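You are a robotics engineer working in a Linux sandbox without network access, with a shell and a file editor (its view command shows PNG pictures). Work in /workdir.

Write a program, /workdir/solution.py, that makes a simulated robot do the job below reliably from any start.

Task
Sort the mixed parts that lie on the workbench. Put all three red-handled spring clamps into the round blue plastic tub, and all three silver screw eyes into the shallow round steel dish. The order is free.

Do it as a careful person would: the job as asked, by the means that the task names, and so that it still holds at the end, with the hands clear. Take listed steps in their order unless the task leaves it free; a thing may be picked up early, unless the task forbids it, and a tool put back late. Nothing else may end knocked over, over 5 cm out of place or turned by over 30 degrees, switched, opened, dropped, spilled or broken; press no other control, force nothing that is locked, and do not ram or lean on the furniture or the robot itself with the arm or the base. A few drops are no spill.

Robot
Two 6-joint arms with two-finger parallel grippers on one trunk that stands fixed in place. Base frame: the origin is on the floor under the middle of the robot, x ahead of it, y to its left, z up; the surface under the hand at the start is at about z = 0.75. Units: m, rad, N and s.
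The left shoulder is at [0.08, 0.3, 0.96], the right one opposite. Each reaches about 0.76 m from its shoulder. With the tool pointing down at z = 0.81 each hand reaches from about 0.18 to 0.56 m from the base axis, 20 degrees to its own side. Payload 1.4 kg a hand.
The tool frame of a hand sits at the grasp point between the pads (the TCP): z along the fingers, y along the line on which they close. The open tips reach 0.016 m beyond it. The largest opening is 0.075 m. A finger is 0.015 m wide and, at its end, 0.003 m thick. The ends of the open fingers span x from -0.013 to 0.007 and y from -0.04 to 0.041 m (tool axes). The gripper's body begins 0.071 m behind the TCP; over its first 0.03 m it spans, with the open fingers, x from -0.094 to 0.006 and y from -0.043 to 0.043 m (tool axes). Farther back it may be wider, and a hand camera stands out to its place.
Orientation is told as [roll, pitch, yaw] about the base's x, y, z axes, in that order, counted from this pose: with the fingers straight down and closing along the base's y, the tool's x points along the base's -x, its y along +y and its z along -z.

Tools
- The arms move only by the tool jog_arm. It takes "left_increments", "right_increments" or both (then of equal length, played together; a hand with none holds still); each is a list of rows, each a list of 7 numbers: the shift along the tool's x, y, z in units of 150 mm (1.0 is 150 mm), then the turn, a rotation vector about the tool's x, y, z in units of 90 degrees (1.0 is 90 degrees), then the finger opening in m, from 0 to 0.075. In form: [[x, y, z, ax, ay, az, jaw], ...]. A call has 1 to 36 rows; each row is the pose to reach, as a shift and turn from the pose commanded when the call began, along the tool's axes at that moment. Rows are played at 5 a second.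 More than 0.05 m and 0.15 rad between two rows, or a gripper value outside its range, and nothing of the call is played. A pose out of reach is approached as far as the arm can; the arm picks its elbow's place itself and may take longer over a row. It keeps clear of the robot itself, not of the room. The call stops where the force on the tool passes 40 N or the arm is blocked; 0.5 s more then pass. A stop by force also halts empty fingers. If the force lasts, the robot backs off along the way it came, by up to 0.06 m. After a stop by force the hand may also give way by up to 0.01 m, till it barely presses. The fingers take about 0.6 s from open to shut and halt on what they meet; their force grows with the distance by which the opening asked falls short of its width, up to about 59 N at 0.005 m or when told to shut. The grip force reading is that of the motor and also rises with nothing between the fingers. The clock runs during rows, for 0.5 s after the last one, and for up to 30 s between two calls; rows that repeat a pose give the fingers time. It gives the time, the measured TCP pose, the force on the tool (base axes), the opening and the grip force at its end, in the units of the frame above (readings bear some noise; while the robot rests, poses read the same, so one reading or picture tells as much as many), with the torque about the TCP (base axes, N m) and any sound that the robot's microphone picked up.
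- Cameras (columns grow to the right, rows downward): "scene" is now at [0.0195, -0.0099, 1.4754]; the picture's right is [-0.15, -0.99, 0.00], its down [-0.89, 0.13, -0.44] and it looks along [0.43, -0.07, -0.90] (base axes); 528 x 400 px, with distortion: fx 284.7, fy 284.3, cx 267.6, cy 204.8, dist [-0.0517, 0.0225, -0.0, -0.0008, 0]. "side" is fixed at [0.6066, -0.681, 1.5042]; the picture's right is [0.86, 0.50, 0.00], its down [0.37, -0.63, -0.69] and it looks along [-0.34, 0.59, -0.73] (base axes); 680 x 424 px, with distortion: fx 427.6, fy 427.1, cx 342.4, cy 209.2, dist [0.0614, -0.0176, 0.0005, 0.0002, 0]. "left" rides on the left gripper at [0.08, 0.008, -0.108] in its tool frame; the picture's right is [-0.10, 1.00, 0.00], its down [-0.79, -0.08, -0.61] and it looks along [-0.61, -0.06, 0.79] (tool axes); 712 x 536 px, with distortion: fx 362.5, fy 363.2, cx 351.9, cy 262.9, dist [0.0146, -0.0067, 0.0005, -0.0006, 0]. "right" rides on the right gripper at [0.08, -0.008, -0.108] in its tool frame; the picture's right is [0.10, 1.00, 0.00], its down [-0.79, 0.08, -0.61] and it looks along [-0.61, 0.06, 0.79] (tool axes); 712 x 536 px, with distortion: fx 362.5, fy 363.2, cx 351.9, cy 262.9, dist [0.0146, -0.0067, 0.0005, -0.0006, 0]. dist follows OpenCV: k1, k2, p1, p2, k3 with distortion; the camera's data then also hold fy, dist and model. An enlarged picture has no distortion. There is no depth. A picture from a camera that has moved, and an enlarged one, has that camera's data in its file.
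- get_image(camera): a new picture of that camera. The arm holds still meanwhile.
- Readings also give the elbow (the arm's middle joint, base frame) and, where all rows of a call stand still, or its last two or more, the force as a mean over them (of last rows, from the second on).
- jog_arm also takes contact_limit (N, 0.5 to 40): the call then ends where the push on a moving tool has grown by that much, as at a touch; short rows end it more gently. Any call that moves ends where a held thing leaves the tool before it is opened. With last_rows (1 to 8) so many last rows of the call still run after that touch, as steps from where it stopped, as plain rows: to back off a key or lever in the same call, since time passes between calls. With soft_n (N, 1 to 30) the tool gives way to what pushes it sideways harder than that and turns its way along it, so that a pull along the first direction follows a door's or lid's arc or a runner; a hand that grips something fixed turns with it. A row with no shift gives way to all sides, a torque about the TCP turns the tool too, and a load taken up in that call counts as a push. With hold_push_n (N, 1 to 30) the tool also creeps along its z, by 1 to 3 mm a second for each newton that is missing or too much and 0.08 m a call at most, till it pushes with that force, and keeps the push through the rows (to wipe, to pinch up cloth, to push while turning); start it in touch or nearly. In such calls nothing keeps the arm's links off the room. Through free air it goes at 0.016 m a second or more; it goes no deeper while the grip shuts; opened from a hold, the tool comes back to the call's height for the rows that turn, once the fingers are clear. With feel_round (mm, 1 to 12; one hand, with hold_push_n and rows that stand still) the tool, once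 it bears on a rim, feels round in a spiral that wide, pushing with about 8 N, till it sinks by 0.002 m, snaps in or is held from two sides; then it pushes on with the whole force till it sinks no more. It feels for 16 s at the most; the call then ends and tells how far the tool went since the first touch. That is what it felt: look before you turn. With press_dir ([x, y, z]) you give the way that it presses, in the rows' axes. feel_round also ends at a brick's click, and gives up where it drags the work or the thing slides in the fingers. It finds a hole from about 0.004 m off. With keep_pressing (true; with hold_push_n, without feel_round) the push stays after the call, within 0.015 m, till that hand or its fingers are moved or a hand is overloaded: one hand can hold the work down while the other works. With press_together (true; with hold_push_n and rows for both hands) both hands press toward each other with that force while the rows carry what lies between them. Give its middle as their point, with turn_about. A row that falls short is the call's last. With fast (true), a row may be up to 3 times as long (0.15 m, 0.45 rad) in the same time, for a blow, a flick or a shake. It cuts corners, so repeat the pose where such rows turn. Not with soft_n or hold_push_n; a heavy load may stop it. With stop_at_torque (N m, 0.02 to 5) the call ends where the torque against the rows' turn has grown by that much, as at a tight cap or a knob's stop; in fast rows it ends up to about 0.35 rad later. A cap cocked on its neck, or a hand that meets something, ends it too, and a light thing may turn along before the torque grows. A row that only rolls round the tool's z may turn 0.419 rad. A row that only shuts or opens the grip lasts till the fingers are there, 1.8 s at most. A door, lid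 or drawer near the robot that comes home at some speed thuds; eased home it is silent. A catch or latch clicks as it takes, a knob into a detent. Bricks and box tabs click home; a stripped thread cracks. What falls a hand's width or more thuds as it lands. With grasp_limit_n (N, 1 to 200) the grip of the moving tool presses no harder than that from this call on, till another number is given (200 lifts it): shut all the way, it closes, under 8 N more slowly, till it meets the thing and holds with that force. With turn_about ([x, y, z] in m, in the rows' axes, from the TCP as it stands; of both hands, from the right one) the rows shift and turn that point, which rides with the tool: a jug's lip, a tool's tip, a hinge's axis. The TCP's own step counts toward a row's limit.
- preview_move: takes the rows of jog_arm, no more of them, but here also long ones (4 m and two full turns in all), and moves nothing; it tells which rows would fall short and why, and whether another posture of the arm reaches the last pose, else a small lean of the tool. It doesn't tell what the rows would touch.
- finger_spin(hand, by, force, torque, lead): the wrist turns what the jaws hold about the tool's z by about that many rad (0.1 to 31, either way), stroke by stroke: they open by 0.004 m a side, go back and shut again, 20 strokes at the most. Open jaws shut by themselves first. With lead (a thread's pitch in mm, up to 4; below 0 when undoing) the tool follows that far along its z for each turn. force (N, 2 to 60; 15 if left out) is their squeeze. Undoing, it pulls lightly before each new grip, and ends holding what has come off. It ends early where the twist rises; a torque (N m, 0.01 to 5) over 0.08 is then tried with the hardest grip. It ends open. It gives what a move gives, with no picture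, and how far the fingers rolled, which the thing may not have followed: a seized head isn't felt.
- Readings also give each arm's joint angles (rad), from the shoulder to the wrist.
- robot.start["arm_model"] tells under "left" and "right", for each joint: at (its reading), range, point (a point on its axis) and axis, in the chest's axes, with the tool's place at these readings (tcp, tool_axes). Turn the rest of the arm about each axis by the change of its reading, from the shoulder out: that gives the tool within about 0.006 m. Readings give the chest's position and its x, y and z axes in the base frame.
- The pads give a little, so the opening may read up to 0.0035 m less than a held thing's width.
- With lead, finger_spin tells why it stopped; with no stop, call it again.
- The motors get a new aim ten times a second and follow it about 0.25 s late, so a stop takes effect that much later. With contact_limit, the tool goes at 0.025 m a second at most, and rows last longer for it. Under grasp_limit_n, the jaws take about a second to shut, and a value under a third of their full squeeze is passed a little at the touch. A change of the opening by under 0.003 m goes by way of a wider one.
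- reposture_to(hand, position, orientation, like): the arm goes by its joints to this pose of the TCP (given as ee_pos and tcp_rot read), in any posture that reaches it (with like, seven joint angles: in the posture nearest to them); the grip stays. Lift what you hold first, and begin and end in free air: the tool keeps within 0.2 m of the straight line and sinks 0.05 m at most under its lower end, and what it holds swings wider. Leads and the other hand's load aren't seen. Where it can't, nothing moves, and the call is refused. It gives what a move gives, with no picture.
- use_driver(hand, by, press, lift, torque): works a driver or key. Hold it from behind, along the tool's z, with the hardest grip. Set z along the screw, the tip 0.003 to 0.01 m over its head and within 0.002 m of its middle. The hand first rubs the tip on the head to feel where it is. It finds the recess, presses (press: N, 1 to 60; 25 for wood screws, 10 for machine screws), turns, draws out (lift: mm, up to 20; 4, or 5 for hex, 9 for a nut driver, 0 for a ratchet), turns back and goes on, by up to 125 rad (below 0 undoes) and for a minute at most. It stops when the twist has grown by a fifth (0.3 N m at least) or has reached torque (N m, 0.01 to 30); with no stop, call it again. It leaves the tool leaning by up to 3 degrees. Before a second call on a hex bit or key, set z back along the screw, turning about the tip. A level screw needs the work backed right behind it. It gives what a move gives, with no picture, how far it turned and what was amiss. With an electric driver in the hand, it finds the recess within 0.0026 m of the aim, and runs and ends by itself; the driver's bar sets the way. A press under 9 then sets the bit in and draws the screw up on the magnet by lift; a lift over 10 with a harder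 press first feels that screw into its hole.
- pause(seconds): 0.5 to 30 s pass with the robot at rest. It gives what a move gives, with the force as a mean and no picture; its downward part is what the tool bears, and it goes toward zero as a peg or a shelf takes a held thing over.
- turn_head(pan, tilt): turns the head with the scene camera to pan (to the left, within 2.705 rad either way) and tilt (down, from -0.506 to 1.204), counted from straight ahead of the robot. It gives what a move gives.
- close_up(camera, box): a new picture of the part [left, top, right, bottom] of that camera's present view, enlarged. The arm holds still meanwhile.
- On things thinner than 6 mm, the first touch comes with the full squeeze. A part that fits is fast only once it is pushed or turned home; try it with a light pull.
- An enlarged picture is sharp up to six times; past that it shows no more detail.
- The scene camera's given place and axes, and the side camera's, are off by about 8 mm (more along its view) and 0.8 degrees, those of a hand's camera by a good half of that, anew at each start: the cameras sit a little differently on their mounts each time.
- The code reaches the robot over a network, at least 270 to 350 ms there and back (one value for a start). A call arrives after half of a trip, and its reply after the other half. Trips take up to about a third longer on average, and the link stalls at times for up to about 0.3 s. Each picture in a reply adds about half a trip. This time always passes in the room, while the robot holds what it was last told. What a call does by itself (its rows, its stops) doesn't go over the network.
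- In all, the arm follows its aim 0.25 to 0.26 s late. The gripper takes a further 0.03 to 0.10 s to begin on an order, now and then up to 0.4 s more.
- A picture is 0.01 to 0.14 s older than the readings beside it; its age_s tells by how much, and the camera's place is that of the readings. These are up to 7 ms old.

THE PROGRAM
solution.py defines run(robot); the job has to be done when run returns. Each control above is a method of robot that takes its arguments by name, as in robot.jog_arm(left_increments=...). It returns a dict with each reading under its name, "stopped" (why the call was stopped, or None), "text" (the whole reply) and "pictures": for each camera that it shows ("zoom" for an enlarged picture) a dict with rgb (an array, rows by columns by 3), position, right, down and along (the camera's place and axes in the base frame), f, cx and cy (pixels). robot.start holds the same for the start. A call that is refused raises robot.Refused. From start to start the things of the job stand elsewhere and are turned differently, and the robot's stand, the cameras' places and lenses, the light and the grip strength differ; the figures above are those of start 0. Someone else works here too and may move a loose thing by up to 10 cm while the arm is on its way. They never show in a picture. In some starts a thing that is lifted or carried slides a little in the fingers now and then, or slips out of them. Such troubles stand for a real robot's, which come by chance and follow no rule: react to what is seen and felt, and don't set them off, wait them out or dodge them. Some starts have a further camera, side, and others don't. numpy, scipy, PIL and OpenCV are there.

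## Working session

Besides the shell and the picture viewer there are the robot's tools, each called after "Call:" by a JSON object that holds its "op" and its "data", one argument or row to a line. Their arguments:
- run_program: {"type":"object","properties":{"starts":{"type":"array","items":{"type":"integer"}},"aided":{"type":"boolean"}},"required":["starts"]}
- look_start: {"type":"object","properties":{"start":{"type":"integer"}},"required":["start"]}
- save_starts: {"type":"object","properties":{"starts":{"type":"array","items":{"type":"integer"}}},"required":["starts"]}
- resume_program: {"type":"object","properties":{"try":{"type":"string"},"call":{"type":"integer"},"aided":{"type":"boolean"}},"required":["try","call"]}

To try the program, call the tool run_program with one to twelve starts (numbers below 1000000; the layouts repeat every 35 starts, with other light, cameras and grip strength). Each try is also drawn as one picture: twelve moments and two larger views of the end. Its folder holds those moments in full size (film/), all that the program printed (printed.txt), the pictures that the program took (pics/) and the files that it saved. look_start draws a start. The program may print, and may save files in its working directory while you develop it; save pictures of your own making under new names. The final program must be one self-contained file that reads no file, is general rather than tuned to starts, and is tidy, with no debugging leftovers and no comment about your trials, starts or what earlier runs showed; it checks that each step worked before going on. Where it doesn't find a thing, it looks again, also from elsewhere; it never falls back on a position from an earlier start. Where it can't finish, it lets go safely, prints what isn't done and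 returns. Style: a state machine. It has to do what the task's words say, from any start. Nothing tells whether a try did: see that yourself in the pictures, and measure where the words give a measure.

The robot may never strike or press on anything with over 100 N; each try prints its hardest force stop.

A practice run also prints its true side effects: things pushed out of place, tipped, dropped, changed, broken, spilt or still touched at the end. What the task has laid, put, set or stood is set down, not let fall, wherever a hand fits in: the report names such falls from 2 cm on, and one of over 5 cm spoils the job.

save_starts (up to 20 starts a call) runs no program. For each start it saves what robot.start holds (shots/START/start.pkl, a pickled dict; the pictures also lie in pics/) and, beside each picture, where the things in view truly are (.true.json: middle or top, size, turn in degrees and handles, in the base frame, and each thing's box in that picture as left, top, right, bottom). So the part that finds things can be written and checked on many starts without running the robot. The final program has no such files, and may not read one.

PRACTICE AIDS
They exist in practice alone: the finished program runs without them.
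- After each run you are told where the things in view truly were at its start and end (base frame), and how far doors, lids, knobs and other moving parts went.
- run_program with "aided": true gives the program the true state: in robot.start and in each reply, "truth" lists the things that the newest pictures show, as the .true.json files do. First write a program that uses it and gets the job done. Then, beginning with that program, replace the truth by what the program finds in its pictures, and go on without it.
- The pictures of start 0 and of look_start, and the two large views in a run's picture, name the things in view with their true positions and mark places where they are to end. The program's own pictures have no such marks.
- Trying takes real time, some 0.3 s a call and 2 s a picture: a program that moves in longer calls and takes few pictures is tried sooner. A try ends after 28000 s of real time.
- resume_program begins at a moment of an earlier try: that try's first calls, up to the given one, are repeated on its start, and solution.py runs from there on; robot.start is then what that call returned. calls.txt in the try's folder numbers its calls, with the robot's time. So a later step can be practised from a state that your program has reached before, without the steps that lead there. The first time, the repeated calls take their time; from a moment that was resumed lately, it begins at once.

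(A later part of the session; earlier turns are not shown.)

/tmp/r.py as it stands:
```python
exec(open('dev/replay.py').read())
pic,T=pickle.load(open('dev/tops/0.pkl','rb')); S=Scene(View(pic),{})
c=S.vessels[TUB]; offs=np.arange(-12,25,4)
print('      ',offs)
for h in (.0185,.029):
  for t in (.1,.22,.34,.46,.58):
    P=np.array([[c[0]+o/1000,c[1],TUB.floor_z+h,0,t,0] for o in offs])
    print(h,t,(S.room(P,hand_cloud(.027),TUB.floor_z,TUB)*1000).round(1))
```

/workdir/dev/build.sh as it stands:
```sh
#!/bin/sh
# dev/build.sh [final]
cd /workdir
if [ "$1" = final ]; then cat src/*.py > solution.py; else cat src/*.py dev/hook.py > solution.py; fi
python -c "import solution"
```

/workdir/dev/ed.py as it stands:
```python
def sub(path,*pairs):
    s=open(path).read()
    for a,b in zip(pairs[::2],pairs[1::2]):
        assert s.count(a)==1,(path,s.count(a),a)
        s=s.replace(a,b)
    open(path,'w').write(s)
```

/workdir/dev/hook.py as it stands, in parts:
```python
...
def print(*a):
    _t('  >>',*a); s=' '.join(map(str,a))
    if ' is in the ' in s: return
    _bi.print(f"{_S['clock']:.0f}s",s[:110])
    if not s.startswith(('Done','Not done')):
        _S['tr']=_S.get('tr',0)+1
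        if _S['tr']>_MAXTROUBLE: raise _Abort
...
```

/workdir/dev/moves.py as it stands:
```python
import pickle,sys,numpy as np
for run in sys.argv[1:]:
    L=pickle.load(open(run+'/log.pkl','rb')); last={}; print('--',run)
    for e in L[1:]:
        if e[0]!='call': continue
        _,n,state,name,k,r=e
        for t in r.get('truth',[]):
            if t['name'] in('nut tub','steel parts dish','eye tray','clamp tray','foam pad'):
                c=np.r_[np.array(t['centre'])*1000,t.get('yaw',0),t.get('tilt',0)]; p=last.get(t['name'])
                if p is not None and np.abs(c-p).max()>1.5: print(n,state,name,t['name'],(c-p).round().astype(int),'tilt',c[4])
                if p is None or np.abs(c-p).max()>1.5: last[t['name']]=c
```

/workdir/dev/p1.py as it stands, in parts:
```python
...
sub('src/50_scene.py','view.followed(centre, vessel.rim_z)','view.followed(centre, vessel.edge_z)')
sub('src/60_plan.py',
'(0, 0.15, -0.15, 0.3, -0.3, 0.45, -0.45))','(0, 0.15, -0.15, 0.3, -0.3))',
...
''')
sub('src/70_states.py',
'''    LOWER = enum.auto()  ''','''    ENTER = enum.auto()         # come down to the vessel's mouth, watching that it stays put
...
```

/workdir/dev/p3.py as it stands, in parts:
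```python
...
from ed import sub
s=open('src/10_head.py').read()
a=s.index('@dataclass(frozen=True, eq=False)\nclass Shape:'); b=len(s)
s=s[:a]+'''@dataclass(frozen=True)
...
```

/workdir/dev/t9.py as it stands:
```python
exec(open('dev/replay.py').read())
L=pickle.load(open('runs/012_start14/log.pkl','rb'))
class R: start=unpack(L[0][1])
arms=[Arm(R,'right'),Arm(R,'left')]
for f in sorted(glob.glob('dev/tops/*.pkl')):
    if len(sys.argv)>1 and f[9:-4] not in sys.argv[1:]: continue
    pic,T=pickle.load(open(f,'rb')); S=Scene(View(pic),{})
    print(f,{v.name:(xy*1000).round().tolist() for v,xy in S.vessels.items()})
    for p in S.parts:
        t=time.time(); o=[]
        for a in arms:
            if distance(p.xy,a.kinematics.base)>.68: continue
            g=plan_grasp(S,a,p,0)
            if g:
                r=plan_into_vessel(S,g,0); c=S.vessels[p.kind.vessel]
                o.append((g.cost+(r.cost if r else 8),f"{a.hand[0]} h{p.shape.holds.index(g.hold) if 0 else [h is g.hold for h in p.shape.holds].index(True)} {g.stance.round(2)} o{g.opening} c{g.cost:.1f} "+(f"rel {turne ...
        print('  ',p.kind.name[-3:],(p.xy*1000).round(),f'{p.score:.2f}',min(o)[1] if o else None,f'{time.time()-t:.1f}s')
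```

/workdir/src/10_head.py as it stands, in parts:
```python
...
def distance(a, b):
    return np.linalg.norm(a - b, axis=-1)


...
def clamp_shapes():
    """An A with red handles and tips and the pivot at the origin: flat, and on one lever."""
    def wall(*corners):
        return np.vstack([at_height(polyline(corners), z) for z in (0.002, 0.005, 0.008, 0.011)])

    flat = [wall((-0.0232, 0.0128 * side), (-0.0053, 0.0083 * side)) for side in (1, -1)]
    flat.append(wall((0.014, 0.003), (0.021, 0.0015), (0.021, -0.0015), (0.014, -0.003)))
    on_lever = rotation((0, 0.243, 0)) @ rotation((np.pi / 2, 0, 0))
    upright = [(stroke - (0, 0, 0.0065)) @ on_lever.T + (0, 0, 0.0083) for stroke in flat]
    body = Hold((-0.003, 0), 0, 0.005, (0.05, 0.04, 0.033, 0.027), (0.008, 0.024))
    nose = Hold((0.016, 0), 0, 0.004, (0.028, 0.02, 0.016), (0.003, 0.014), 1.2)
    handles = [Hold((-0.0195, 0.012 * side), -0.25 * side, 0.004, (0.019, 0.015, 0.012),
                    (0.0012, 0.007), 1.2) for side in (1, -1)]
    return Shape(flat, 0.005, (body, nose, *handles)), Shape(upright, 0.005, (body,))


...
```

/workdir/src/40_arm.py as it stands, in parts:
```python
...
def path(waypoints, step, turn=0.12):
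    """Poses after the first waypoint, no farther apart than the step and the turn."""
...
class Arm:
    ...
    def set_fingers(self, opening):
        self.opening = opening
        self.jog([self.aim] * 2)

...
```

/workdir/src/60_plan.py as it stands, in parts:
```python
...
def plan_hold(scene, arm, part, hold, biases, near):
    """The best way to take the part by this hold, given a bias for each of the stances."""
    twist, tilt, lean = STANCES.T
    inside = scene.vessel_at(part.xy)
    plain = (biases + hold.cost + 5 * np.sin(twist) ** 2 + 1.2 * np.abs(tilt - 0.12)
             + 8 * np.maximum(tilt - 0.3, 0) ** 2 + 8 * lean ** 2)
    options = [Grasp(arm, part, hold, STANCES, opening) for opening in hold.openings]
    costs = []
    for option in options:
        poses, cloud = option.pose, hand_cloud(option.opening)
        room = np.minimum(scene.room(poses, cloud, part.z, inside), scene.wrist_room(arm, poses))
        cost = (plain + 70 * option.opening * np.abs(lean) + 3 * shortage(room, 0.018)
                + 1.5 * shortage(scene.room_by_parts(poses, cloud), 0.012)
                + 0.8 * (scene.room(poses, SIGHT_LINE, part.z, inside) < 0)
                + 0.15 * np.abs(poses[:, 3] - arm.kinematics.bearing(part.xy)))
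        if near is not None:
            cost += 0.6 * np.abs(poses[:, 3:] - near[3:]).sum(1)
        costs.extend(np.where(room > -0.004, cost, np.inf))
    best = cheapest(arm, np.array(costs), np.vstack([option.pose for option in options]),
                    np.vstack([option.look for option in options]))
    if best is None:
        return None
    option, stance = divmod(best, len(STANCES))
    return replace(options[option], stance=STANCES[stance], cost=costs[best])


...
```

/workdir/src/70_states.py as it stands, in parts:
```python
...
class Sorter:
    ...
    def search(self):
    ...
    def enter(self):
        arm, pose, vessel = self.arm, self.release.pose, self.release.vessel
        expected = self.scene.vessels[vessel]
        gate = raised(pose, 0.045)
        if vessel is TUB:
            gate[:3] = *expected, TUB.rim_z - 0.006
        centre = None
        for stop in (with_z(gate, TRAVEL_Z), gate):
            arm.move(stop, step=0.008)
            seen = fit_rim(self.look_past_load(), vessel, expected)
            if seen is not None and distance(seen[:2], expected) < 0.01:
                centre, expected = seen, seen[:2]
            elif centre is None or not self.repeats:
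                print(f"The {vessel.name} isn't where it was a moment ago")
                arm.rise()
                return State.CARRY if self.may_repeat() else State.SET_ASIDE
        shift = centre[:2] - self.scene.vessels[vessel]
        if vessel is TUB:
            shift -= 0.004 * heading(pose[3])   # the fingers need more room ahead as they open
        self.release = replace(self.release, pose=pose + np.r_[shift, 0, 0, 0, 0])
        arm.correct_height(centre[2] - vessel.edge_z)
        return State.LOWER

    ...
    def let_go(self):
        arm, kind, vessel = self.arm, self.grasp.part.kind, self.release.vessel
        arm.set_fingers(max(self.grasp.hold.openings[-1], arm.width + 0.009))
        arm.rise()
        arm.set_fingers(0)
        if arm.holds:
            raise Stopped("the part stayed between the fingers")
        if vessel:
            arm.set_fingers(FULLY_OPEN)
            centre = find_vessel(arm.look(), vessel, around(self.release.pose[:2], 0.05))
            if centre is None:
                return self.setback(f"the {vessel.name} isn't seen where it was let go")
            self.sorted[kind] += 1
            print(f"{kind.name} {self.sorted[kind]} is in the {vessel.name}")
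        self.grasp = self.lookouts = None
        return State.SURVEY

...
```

Call:
{"op": "run_program", "data": {
  "starts": [14,2,3,4],
  "aided": true
}}

```text
start 14: the program ran to its end; ended at 335 s after 193 calls; force stops 0; side effects: none; picture: runs/013_start14/film.png
truly, at the start (base frame, m): spring clamp middle [0.42, -0.007, 0.756], turned -157.0 degrees; nut tub middle [0.448, -0.148, 0.792], turned 98.0 degrees; spring clamp middle [0.395, -0.306, 0.756], turned -66.0 degrees; spring clamp middle [0.441, -0.242, 0.756], turned 20.0 degrees; screw eye middle [0.405, 0.325, 0.753], turned 163.0 degrees; steel parts dish middle [0.43, 0.1, 0.771], turned -90.0 degrees; screw eye middle [0.278, 0.018, 0.753], turned -174.0 degrees; screw eye middle [0.347, 0.243, 0.753], turned 148.0 degrees; clamp lever middle [0.413, 0.008, 0.756], turned to -0.0 degrees (shut 0.0, open 27.0); clamp lever middle [0.381, -0.313, 0.756], turned to -0.0 degrees (shut 0.0, open 27.0); clamp lever middle [0.448, -0.257, 0.756], turned to -0.0 degrees (shut 0.0, open 27.0)
truly, at the end (base frame, m): spring clamp middle [0.437, -0.156, 0.774], turned -135.0 degrees; nut tub middle [0.45, -0.147, 0.792], turned 97.0 degrees; spring clamp middle [0.445, -0.14, 0.76], turned 14.0 degrees; spring clamp middle [0.446, -0.141, 0.772], turned 15.0 degrees; screw eye middle [0.427, 0.103, 0.772], turned 157.0 degrees; steel parts dish middle [0.43, 0.1, 0.771], turned -90.0 degrees; screw eye middle [0.442, 0.118, 0.767], turned 159.0 degrees; screw eye middle [0.419, 0.086, 0.767], turned 154.0 degrees
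truly, parts that move: clamp lever turns from 0 (shut) to 27 (open) degrees: -0 at the start, -0 to -0 on the way, -0 at the end; clamp lever turns from 0 (shut) to 27 (open) degrees: -0 at the start, -0 to -0 on the way, -0 at the end; clamp lever turns from 0 (shut) to 27 (open) degrees: -0 at the start, -0 to -0 on the way, -0 at the end; capture button slides from 0 (shut) to 2 (open) mm: -0 at the start, -0 to -0 on the way, -0 at the end; clamp lever turns from 0 (shut) to 27 (open) degrees: -0 at the start, -0 to -0 on the way, -0 at the end; clamp lever turns from 0 (shut) to 27 (open) degrees: 20.7 at the start, 20.7 to 20.7 on the way, 20.7 at the end; clamp lever turns from 0 (shut) to 27 (open) degrees: 22.2 at the start, 22.2 to 22.2 on the way, 22.2 at the end; clamp lever turns from 0 (shut) to 27 (open) degrees: 22.6 at the start, 22.6 to 22.6 on the way, 22.6 at the end
333s Done: the spring clamps are in the tub
333s Done: the screw eyes are in the dish
clock 333 real 786 calls 193

start 2: the program ran to its end; ended at 422 s after 237 calls; force stops 0; side effects: none; picture: runs/013_start2/film.png
truly, at the start (base frame, m): spring clamp middle [0.427, -0.182, 0.756], turned 106.0 degrees; nut tub middle [0.557, -0.179, 0.792], turned 163.0 degrees; spring clamp middle [0.551, -0.434, 0.756], turned -14.0 degrees; spring clamp middle [0.379, -0.198, 0.756], turned 87.0 degrees; screw eye middle [0.498, 0.2, 0.753], turned -39.0 degrees; steel parts dish middle [0.532, 0.006, 0.771], turned 87.0 degrees; screw eye middle [0.364, -0.038, 0.753], turned 76.0 degrees; screw eye middle [0.431, 0.325, 0.753], turned 167.0 degrees; clamp lever middle [0.395, -0.198, 0.756], turned to -0.0 degrees (shut 0.0, open 27.0); clamp lever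 middle [0.442, -0.177, 0.756], turned to -0.0 degrees (shut 0.0, open 27.0)
truly, at the end (base frame, m): spring clamp middle [0.557, -0.164, 0.756], turned -5.0 degrees; nut tub middle [0.559, -0.186, 0.792], turned 156.0 degrees; spring clamp middle [0.574, -0.204, 0.772], turned 24.0 degrees; spring clamp middle [0.562, -0.178, 0.76], turned 3.0 degrees; screw eye middle [0.531, 0.004, 0.774], turned -29.0 degrees; steel parts dish middle [0.532, 0.006, 0.771], turned 87.0 degrees; screw eye middle [0.542, 0.027, 0.767], turned 25.0 degrees; screw eye middle [0.534, -0.02, 0.767], turned 149.0 degrees
truly, parts that move: clamp lever turns from 0 (shut) to 27 (open) degrees: -0 at the start, -0 to -0 on the way, -0 at the end; clamp lever turns from 0 (shut) to 27 (open) degrees: -0 at the start, -0 to -0 on the way, -0 at the end; clamp lever turns from 0 (shut) to 27 (open) degrees: -0 at the start, -0 to -0 on the way, -0 at the end; clamp lever turns from 0 (shut) to 27 (open) degrees: 27 at the start, 27 to 27 on the way, 27 at the end; clamp lever turns from 0 (shut) to 27 (open) degrees: 27 at the start, 27 to 27 on the way, 27 at the end; clamp lever turns from 0 (shut) to 27 (open) degrees: 27 at the start, 27 to 27 on the way, 27 at the end; clamp lever turns from 0 (shut) to 27 (open) degrees: 27 at the start, 27 to 27 on the way, 27 at the end; clamp lever turns from 0 (shut) to 27 (open) degrees: 27 at the start, 27 to 27 on the way, 27 at the end
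344s Trouble in LET_GO: the part stayed between the fingers
361s Trouble in LET_GO: the part stayed between the fingers
378s Trouble in LET_GO: the part stayed between the fingers
395s Trouble in LET_GO: the part stayed between the fingers
420s Done: the spring clamps are in the tub
420s Done: the screw eyes are in the dish
clock 420 real 997 calls 237

start 3: the program ran to its end; ended at 346 s after 197 calls; force stops 0; side effects: none; picture: runs/013_start3/film.png
truly, at the start (base frame, m): spring clamp middle [0.295, -0.204, 0.756], turned -137.0 degrees; nut tub middle [0.465, -0.148, 0.792], turned 10.0 degrees; spring clamp middle [0.393, -0.263, 0.756], turned 41.0 degrees; spring clamp middle [0.402, -0.396, 0.756], turned -90.0 degrees; screw eye middle [0.406, 0.167, 0.753], turned -115.0 degrees; steel parts dish middle [0.442, 0.008, 0.771], turned 90.0 degrees; screw eye middle [0.282, -0.06, 0.753], turned 13.0 degrees; screw eye middle [0.299, 0.068, 0.753], turned 81.0 degrees; clamp lever middle [0.284, -0.193, 0.756], turned to -0.0 degrees (shut 0.0, open 27.0); clamp lever middle [0.404, -0.275, 0.756], turned to -0.0 degrees (shut 0.0, open 27.0); clamp lever middle [0.386, -0.397, 0.756], turned to -0.0 degrees (shut 0.0, open 27.0); clamp tray middle [0.562, 0.36, 0.766], turned -90.0 degrees; eye tray middle [0.562, 0.515, 0.766], turned -90.0 degrees
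truly, at the end (base frame, m): spring clamp middle [0.482, -0.153, 0.76], turned -164.0 degrees; nut tub middle [0.469, -0.148, 0.792], turned 11.0 degrees; spring clamp middle [0.472, -0.139, 0.784], turned 16.0 degrees; spring clamp middle [0.465, -0.142, 0.772], turned 11.0 degrees; screw eye middle [0.441, 0.007, 0.774], turned 142.0 degrees; steel parts dish middle [0.442, 0.008, 0.771], turned 90.0 degrees; screw eye middle [0.439, 0.03, 0.767], turned 39.0 degrees; screw eye middle [0.46, -0.001, 0.767], turned 35.0 degrees
truly, parts that move: clamp lever turns from 0 (shut) to 27 (open) degrees: -0 at the start, -0 to -0 on the way, -0 at the end; clamp lever turns from 0 (shut) to 27 (open) degrees: -0 at the start, -0 to -0 on the way, -0 at the end; clamp lever turns from 0 (shut) to 27 (open) degrees: -0 at the start, -0 to -0 on the way, -0 at the end; capture button slides from 0 (shut) to 2 (open) mm: -0 at the start, -0 to -0 on the way, -0 at the end; clamp lever turns from 0 (shut) to 27 (open) degrees: 27 at the start, 27 to 27 on the way, 27 at the end; clamp lever turns from 0 (shut) to 27 (open) degrees: 27 at the start, 27 to 27 on the way, 27 at the end; clamp lever turns from 0 (shut) to 27 (open) degrees: 27 at the start, 27 to 27 on the way, 27 at the end; clamp lever turns from 0 (shut) to 27 (open) degrees: 27 at the start, 27 to 27 on the way, 27 at the end
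344s Done: the spring clamps are in the tub
344s Done: the screw eyes are in the dish
clock 344 real 797 calls 197

start 4: the program ran to its end; ended at 340 s after 193 calls; force stops 0; side effects: none; picture: runs/013_start4/film.png
truly, at the start (base frame, m): spring clamp middle [0.338, -0.243, 0.756], turned -115.0 degrees; nut tub middle [0.511, -0.168, 0.792], turned 17.0 degrees; spring clamp middle [0.408, -0.351, 0.756], turned 45.0 degrees; spring clamp middle [0.49, -0.358, 0.756], turned -11.0 degrees; screw eye middle [0.533, 0.228, 0.753], turned 126.0 degrees; steel parts dish middle [0.467, 0.008, 0.771], turned 175.0 degrees; screw eye middle [0.395, 0.151, 0.753], turned -25.0 degrees; screw eye middle [0.31, 0.232, 0.753], turned -79.0 degrees; clamp lever middle [0.323, -0.237, 0.756], turned to -0.0 degrees (shut 0.0, open 27.0); clamp lever middle [0.419, -0.361, 0.756], turned to -0.0 degrees (shut 0.0, open 27.0); clamp lever middle [0.488, -0.373, 0.756], turned to -0.0 degrees (shut 0.0, open 27.0); clamp tray middle [0.612, 0.36, 0.766], turned -90.0 degrees
truly, at the end (base frame, m): spring clamp middle [0.523, -0.169, 0.76], turned -161.0 degrees; nut tub middle [0.515, -0.164, 0.792], turned 17.0 degrees; spring clamp middle [0.504, -0.165, 0.773], turned 19.0 degrees; spring clamp middle [0.51, -0.147, 0.759], turned 26.0 degrees; screw eye middle [0.469, 0.005, 0.77], turned 147.0 degrees; steel parts dish middle [0.467, 0.008, 0.771], turned 175.0 degrees; screw eye middle [0.462, -0.013, 0.767], turned -36.0 degrees; screw eye middle [0.485, 0.017, 0.767], turned -31.0 degrees
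truly, parts that move: clamp lever turns from 0 (shut) to 27 (open) degrees: -0 at the start, -0 to -0 on the way, -0 at the end; clamp lever turns from 0 (shut) to 27 (open) degrees: -0 at the start, -0 to -0 on the way, -0 at the end; clamp lever turns from 0 (shut) to 27 (open) degrees: -0 at the start, -0 to -0 on the way, -0 at the end; clamp lever turns from 0 (shut) to 27 (open) degrees: 27 at the start, 27 to 27 on the way, 27 at the end; clamp lever turns from 0 (shut) to 27 (open) degrees: 27 at the start, 27 to 27 on the way, 27 at the end; clamp lever turns from 0 (shut) to 27 (open) degrees: 27 at the start, 27 to 27 on the way, 27 at the end; clamp lever turns from 0 (shut) to 27 (open) degrees: 27 at the start, 27 to 27 on the way, 27 at the end; clamp lever turns from 0 (shut) to 27 (open) degrees: 27 at the start, 27 to 27 on the way, 27 at the end
339s Done: the spring clamps are in the tub
339s Done: the screw eyes are in the dish
clock 339 real 795 calls 193
```

```bash
cd /workdir; n=$(grep -n "Trouble" runs/013_start2/trace.txt | head -1 | cut -d: -f1); sed -n "$((n-46)),$((n+22))p" runs/013_start2/trace.txt | cut -c1-190
```

```text
== approach t=288 left pose [130 549 979]/1.31 0.01 0.00 aim [130 550 980]/1.30 0.00 0.00 herr -3.7
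  160 294.4 rep r n0 [322 -299 939]/0.00 0.10 0.01 F [2 -1 2] w75.2   
  161 preview_move  log#220 {'every row is in reach': ''}
  162 297.2 jog r n8 [497 -427 875]/-0.23 0.45 -0.00 F [-8 2 -1] w75.2   
  163 get_image right log#222 
     find_parts clamp[551 -445]y-0.23 s0.67 0.6s
     find_vessel ('tub', None) 0.0s
     find_vessel ('dish', None) 0.0s
     plan_grasp ('r', 'clamp[551 -445]y-0.23 s0.67', ('h0', '[548 -444 750]/-0.23 0.46 0.00', [0.0, 0.46, 0.0], 0.05, 0.87)) 0.2s
== descend t=297 right pose [498 -426 875]/-0.23 0.45 -0.00 aim [503 -429 875]/-0.23 0.46 0.00 herr -1.3
  164 300.3 jog r n1 [486 -430 869]/-0.23 0.44 -0.01 F [5 -0 -0] w50.0   
  165 303.6 jog r n12 [544 -445 780]/-0.23 0.46 -0.01 F [-8 2 2] w50.0   
  166 get_image right log#228 
     track_part clamp[552 -442]y-0.21 s0.59 0.0s
  167 305.5 jog r n2 [553 -444 782]/-0.22 0.47 0.00 F [-6 1 1] w50.0   
  168 310.1 jog r n19 [555 -445 752]/-0.22 0.47 0.00 F [-4 1 7] w50.0 {'hold_push_n': 4}  
  169 get_image right log#232 
     track_part clamp[546 -441]y-0.21 s0.52 0.0s
  170 313.0 jog r n7 [555 -445 783]/-0.22 0.48 0.00 F [-2 0 1] w50.0   
  171 314.6 jog r n4 [538 -439 767]/-0.21 0.44 0.00 F [6 -2 -1] w50.0   
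  172 318.1 jog r n13 [542 -440 752]/-0.21 0.46 0.00 F [-2 1 5] w50.0 {'hold_push_n': 4}  
  173 get_image right log#237 
     track_part clamp[544 -440]y-0.21 s0.46 0.0s
== grip t=318 right pose [542 -440 749]/-0.21 0.46 0.00 aim [541 -437 740]/-0.20 0.45 0.00 herr 2.0
  174 320.1 jog r n2 [545 -442 752]/-0.21 0.47 -0.00 F [-2 0 4] w17.6   {'heard': 'thud'}
  175 322.8 jog r n9 [481 -428 870]/-0.21 0.45 -0.00 F [8 -2 -0] w17.6   
== carry t=323 right pose [481 -428 868]/-0.21 0.45 -0.00 aim [481 -426 875]/-0.21 0.46 0.00 herr 2.0
     plan_release ('[570 -179 782]/0.23 0.34 0.00', 3.66) 1.8s
  176 327.2 jog r n9 [566 -180 877]/0.24 0.35 0.00 F [-13 -3 -2] w17.7   
  177 get_image right log#242 
     find_vessel ('tub', '[565 -182 828]') 0.0s
     plan_release ('[575 -179 782]/0.23 0.34 0.00', 3.66) 1.7s
== enter t=327 right pose [565 -179 877]/0.24 0.35 0.01 aim [570 -179 878]/0.23 0.34 0.00 herr -1.4
  178 330.5 jog r n1 [562 -182 867]/0.23 0.34 0.00 F [11 3 1] w17.7   
  179 get_image right log#245 
     fit_rim [565 -182] [566 -183 831]
  180 333.1 jog r n6 [566 -180 831]/0.23 0.35 0.00 F [0 0 2] w17.7   
  181 get_image right log#247 
     fit_rim [566 -183] [566 -183 831]
== lower t=333 right pose [566 -181 832]/0.23 0.35 0.01 aim [565 -182 829]/0.23 0.34 0.00 herr -0.9
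  182 336.0 jog r n7 [572 -180 795]/0.23 0.34 0.00 F [1 1 2] w17.7   
  183 337.4 jog r n3 [573 -181 783]/0.23 0.34 0.00 F [1 0 2] w17.7   
== let_go t=337 right pose [573 -181 784]/0.23 0.34 0.00 aim [572 -183 778]/0.22 0.33 -0.01 herr -0.9
  184 339.2 jog r n2 [573 -181 782]/0.23 0.34 0.00 F [1 1 2] w28.0   
  185 341.5 jog r n6 [566 -183 865]/0.23 0.30 0.00 F [-8 -1 -3] w28.0   
  186 343.6 jog r n2 [567 -184 869]/0.23 0.31 -0.00 F [1 0 -0] w17.4   {'heard': 'thud'}
  >> Trouble in LET_GO: the part stayed between the fingers
== recover t=344 right pose [567 -184 870]/0.23 0.31 -0.00 aim [572 -183 880]/0.22 0.33 -0.01 herr -0.9
== carry t=344 right pose [567 -184 870]/0.23 0.31 -0.00 aim [572 -183 880]/0.22 0.33 -0.01 herr -0.9
     plan_release ('[575 -179 782]/0.23 0.34 0.00', 3.66) 1.1s
  187 345.7 jog r n1 [572 -180 869]/0.23 0.33 0.00 F [-6 -1 -1] w17.4   
  188 get_image right log#254 
     find_vessel ('tub', '[563 -184 831]') 0.0s
     plan_release ('[573 -182 782]/0.23 0.34 0.00', 3.66) 1.2s
== enter t=346 right pose [572 -182 870]/0.23 0.33 0.00 aim [575 -179 875]/0.23 0.34 0.00 herr -0.8
  189 348.3 jog r n2 [559 -185 864]/0.23 0.32 0.00 F [9 1 0] w17.4   
  190 get_image right log#257 
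     fit_rim [563 -184] [563 -185 831]
  191 351.0 jog r n6 [563 -184 832]/0.23 0.35 0.00 F [-2 -0 2] w17.4   
  192 get_image right log#259 
     fit_rim [563 -185] [564 -184 831]
== lower t=351 right pose [563 -185 833]/0.23 0.35 0.00 aim [563 -184 829]/0.23 0.34 0.00 herr -1.2
  193 354.0 jog r n8 [570 -182 796]/0.22 0.34 0.00 F [2 0 2] w17.4   
  194 355.4 jog r n3 [570 -183 782]/0.23 0.34 0.00 F [2 0 4] w17.4   
== let_go t=355 right pose [570 -183 783]/0.23 0.34 0.00 aim [569 -184 778]/0.22 0.33 -0.00 herr -1.2
  195 357.6 jog r n2 [571 -182 780]/0.23 0.35 0.00 F [-1 0 1] w27.9   
  196 359.6 jog r n6 [564 -185 862]/0.22 0.31 0.00 F [-4 -0 -4] w27.9   
  197 361.3 jog r n2 [565 -185 868]/0.23 0.31 0.00 F [-2 -0 -1] w17.5   {'heard': 'thud'}
  >> Trouble in LET_GO: the part stayed between the fingers
```

View /workdir/runs/013_start2/film.png

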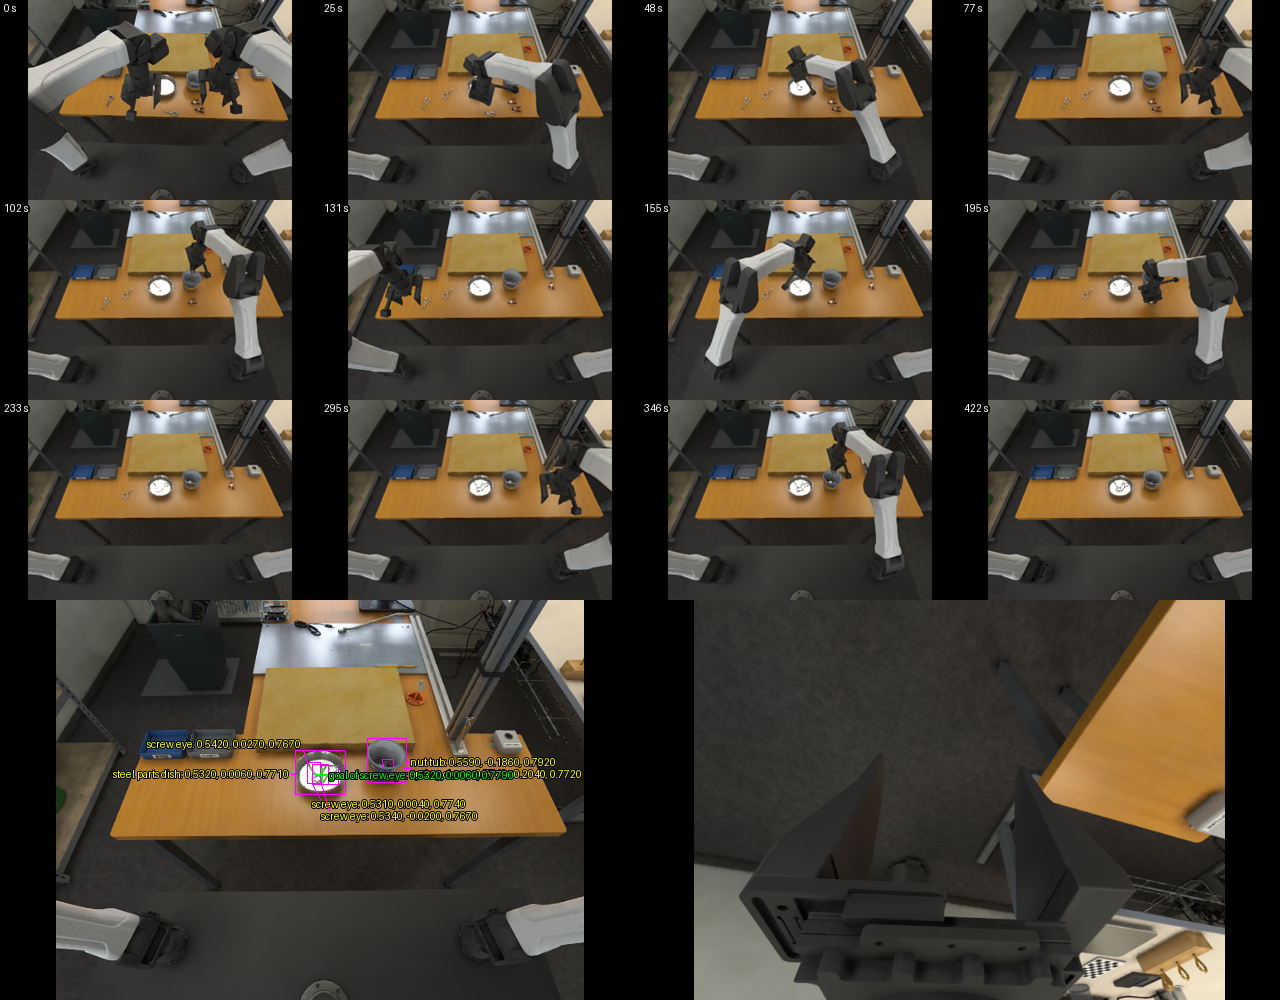

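```bash
cd /workdir; cat > /tmp/e4.py <<'EOF'
import sys; sys.path.insert(0,'dev')
from ed import sub
sub('src/10_head.py','(0.05, 0.04, 0.033, 0.027), (0.008, 0.024)','(0.05, 0.04, 0.033), (0.008, 0.024)')
sub('src/70_states.py','arm.set_fingers(max(self.grasp.hold.openings[-1], arm.width + 0.009))','arm.set_fingers(max(self.grasp.hold.openings[-1], arm.width + 0.009) + 0.002 * self.repeats)')
EOF
python /tmp/e4.py; sed -i 's/hand_cloud(.027)/hand_cloud(.033)/' /tmp/r.py; python /tmp/r.py
cat > dev/brief.py <<'EOF'
"""one line per try on a part"""
import sys,re
for run in sys.argv[1:]:
    print('--',run); line=''; state=''; g=''
    for l in open(run+'/trace.txt'):
        if l.startswith('=='):
            state=l.split()[1]
            if state=='survey' and line: print(line); line=''
            if state in('search','relocate','set_aside','recover'): line+=' '+state.upper()
            if state=='descend': line+=f" {l.split()[2]} {g}"
        elif 'plan_grasp' in l and state=='approach':
            m=re.search(r"\('(.)', '(\w+).*? s(\S+)', \('(h.)', '.*?', (\[.*?\]), (\S+), (\S+)\)",l)
            g=' '.join(m.groups()).replace(', ',',') if m else 'NOPLAN'
        elif 'track_part' in l:
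            m=re.search(r' s(\d\.\d\d)',l); line+=' k'+(m.group(1)[1:] if m and m.group(1)[0]=='0' else m.group(1) if m else '-')
        elif 'hold_push' in l: line+=' T'+re.search(r'(\d+)\]/',l).group(1)
        elif '>>' in l and ' is in the ' not in l: line+=' >>'+l.strip()[3:70]
        elif state=='grip' and ' n2 ' in l: line+=' '+re.search(r' w\S+',l).group(0).strip()
    if line: print(line)
EOF
python dev/brief.py runs/013_start*; python dev/moves.py runs/013_start*
```

```text
       [-12  -8  -4   0   4   8  12  16  20  24]
0.0185 0.1 [ -3.3  -3.3  -3.3  -3.3  -3.3  -3.3  -5.9  -9.3 -12.8 -16.3]
0.0185 0.22 [ -3.6  -1.3   0.7   1.5   1.5   1.5  -0.9  -4.1  -7.5 -10.9]
0.0185 0.34 [-8.2 -5.5 -4.2 -1.8  0.4  2.3  4.   1.  -2.2 -5.5]
0.0185 0.46 [-13.  -10.1  -8.4  -6.7  -4.2  -1.8   0.3   2.2   3.   -0.1]
0.0185 0.58 [-17.8 -14.8 -13.1 -11.9  -9.1  -6.4  -4.3  -4.3  -2.1  -1.4]
0.029 0.1 [  3.6   4.9   6.2   4.9   1.9  -1.3  -4.6  -8.  -10.6 -10.6]
0.029 0.22 [ 0.4  1.2  2.7  4.3  5.7  3.5  0.4 -2.9 -6.2 -7.1]
0.029 0.34 [-2.3 -2.3 -1.7  0.4  2.4  4.1  5.4  2.3 -0.9 -4.2]
0.029 0.46 [-6.6 -5.7 -5.7 -3.6 -1.2  0.9  2.8  4.4  4.3  1.2]
0.029 0.58 [-10.9  -9.8  -9.8  -7.8  -5.2  -2.7  -2.4  -0.4   1.6   3.4]
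-- runs/013_start14
 t=22 l w 1.09 h0 [3.14,-0.1,0.0] 0.026 0.74) k1.00 T752 k.66 w4.8 T769
 t=74 l w 1.12 h0 [3.14,0.1,0.0] 0.036 0.14) k1.07 T749 k.92 w4.7 T764
 t=127 r clamp 0.82 h0 [0.0,0.1,0.0] 0.05 0.21) k.79 T751 k.74 w17.0
 t=177 l w 1.03 h0 [3.14,0.1,0.0] 0.036 0.13) k.92 T749 k.88 w4.5 T770
 t=234 r clamp 0.67 h0 [-0.25,0.1,0.15] 0.04 2.17) k.69 T753 k.65 w27.4 T752 w18.0
 t=290 r clamp 0.69 h2 [3.14,0.1,0.15] 0.015 2.95) k.74 T754 k.79 w11.7 T754 w2.3
 >>Done: the spring clamps are in the tub >>Done: the screw eyes are in the dish
-- runs/013_start2
 t=22 r w 1.13 h0 [0.0,0.1,0.0] 0.036 0.13) k1.17 T752 k1.09 w4.7 T790
 t=81 r clamp 0.69 h0 [0.0,0.1,0.0] 0.04 0.52) k.73 T750 k.66 w17.0
 t=132 l w 1.07 h0 [3.14,0.1,0.0] 0.036 0.08) k.89 T750 k.87 w5.0 T772
 t=189 r clamp 0.70 h0 [0.0,0.1,0.0] 0.05 0.27) k.69 T750 k.73 w17.2
 t=244 l w 1.17 h0 [0.0,0.1,0.0] 0.036 0.09) k1.17 T750 k1.15 w4.9 T786
 t=297 r clamp 0.67 h0 [0.0,0.46,0.0] 0.05 0.87) k.59 T752 k.52 T752 k.46 w17.6 >>Trouble in LET_GO: the part stayed between the fingers RECOVER >>Trouble in LET_GO: the part stayed between the fingers RECOVER >>Trouble in LET_GO: the part stayed between the fingers RECOVER >>Trouble in LET_GO: the part stayed between the fingers RECOVER
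 >>Done: the spring clamps are in the tub >>Done: the screw eyes are in the dish
-- runs/013_start3
 t=19 r w 1.18 h0 [0.0,0.1,0.0] 0.036 0.31) k1.09 T751 k1.09 w4.8 T778
 t=73 r clamp 0.75 h0 [3.14,0.1,0.0] 0.05 0.11) k.74 T749 k.59 T749 k.57 w17.3
 t=132 r w 1.12 h0 [0.0,0.1,0.0] 0.036 0.14) k1.14 T751 k1.08 w4.8 T780
 t=185 r clamp 0.86 h0 [0.0,0.1,0.0] 0.05 0.24) k.81 T752 k.75 w17.2
 t=240 l w 1.14 h0 [3.14,0.1,0.0] 0.036 0.28) k1.15 T750 k1.06 w5.0 T771
 t=296 r clamp 0.70 h0 [0.0,0.34,0.0] 0.05 0.59) k.74 T754 k.64 T754 k.59 w17.1
 >>Done: the spring clamps are in the tub >>Done: the screw eyes are in the dish
-- runs/013_start4
 t=20 l w 1.15 h0 [0.0,0.1,0.0] 0.036 0.19) k1.14 T750 k1.13 w5.1 T780
 t=76 r clamp 0.60 h0 [3.14,0.1,0.0] 0.05 0.18) k.73 T750 k.70 w17.5
 t=129 l w 1.16 h0 [0.0,0.1,0.0] 0.036 0.03) k1.14 T751 k1.15 w4.7 T780
 t=183 r clamp 0.80 h0 [0.0,0.1,0.0] 0.05 0.19) k.78 T751 k.78 w15.6
 t=235 l w 1.16 h0 [3.14,0.1,0.0] 0.036 0.18) k1.16 T749 k.99 w4.8 T774
 t=289 r clamp 0.59 h0 [0.0,0.22,0.0] 0.05 0.18) k.69 T751 k.69 T751 k.65 w17.6
 >>Done: the spring clamps are in the tub >>Done: the screw eyes are in the dish
-- runs/013_start14
91 let_go jog_arm nut tub [2 1 0 0 0] tilt 0.0
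-- runs/013_start2
60 let_go jog_arm nut tub [ 3 -2  0 -1  0] tilt 0.0
120 let_go jog_arm nut tub [ 2 -1  0 -3  0] tilt 0.0
185 let_go jog_arm nut tub [-2 -2  0 -1  0] tilt 0.0
206 let_go jog_arm nut tub [ 1 -2  0 -3  0] tilt 0.0
207 let_go jog_arm nut tub [-2  0  0  0  0] tilt 0.0
-- runs/013_start3
64 let_go jog_arm nut tub [3 0 0 1 0] tilt 0.0
-- runs/013_start4
60 let_go jog_arm nut tub [3 4 0 0 0] tilt 0.0
```

```bash
cd /workdir; cat > /tmp/e5.py <<'EOF'
import sys; sys.path.insert(0,'dev')
from ed import sub
sub('src/70_states.py','shift -= 0.004 * heading','shift -= 0.006 * heading')
sub('src/60_plan.py','''    plain = (biases + hold.cost + 5 * np.sin(twist) ** 2 + 1.2 * np.abs(tilt - 0.12)
''','''    # A far vessel is reached with a tilted hand, in which the part should still be about level.
    to_vessel = distance(scene.vessels[part.kind.vessel], arm.kinematics.base)
    level_tilt = np.interp(to_vessel, (0.45, 0.52), (0.12, 0.32))
    plain = (biases + hold.cost + 5 * np.sin(twist) ** 2 + 1.2 * np.abs(tilt - level_tilt)
''')
EOF
python /tmp/e5.py; python dev/t9.py 2 1 | cut -c1-120; dev/build.sh; cp -r src dev/src_run014
```

```text
dev/tops/1.pkl {'tub': [576.0, -162.0], 'dish': [556.0, 85.0]}
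   amp [ 594. -414.] 0.73 r h2 [ 0.    0.46 -0.15] o0.019 c2.6 rel -4 z778 t0.34 c3.5 1.0s
   amp [ 527. -313.] 0.66 r h0 [3.14 0.34 0.  ] o0.05 c0.1 rel 18 z772 t0.46 c2.8 0.5s
   amp [ 486. -102.] 0.63 r h0 [ 0.   -0.1  -0.15] o0.05 c1.4 rel 18 z772 t0.46 c3.0 1.4s
   eye [387.  24.] 1.17 l h0 [0.   0.34 0.  ] o0.036 c0.2 rel 19 z763 t0.46 c0.1 1.0s
   eye [475. 308.] 1.17 l h0 [0.   0.34 0.  ] o0.036 c0.3 rel 19 z763 t0.46 c0.1 0.5s
   eye [565. 226.] 1.17 l h0 [0.   0.34 0.  ] o0.036 c0.1 rel 19 z763 t0.46 c0.1 0.4s
dev/tops/2.pkl {'tub': [569.0, -177.0], 'dish': [541.0, 11.0]}
   amp [ 397. -196.] 0.76 r h0 [0.   0.34 0.  ] o0.05 c0.3 rel 10 z772 t0.34 c2.7 0.8s
   amp [ 444. -176.] 0.72 r h0 [3.14 0.34 0.  ] o0.04 c0.4 rel 10 z772 t0.34 c2.7 0.8s
   amp [ 566. -444.] 0.50 r h0 [0.   0.46 0.  ] o0.05 c0.6 rel 10 z772 t0.34 c2.7 0.4s
   eye [370. -36.] 1.16 r h0 [0.   0.34 0.  ] o0.036 c0.1 rel 19 z763 t0.58 c0.1 1.1s
   eye [503. 207.] 1.14 l h0 [0.   0.34 0.  ] o0.036 c0.1 rel 19 z763 t0.58 c0.1 1.8s
   eye [436. 332.] 1.12 l h0 [3.14 0.34 0.  ] o0.036 c0.1 rel -11 z763 t0.46 c0.1 0.6s
```

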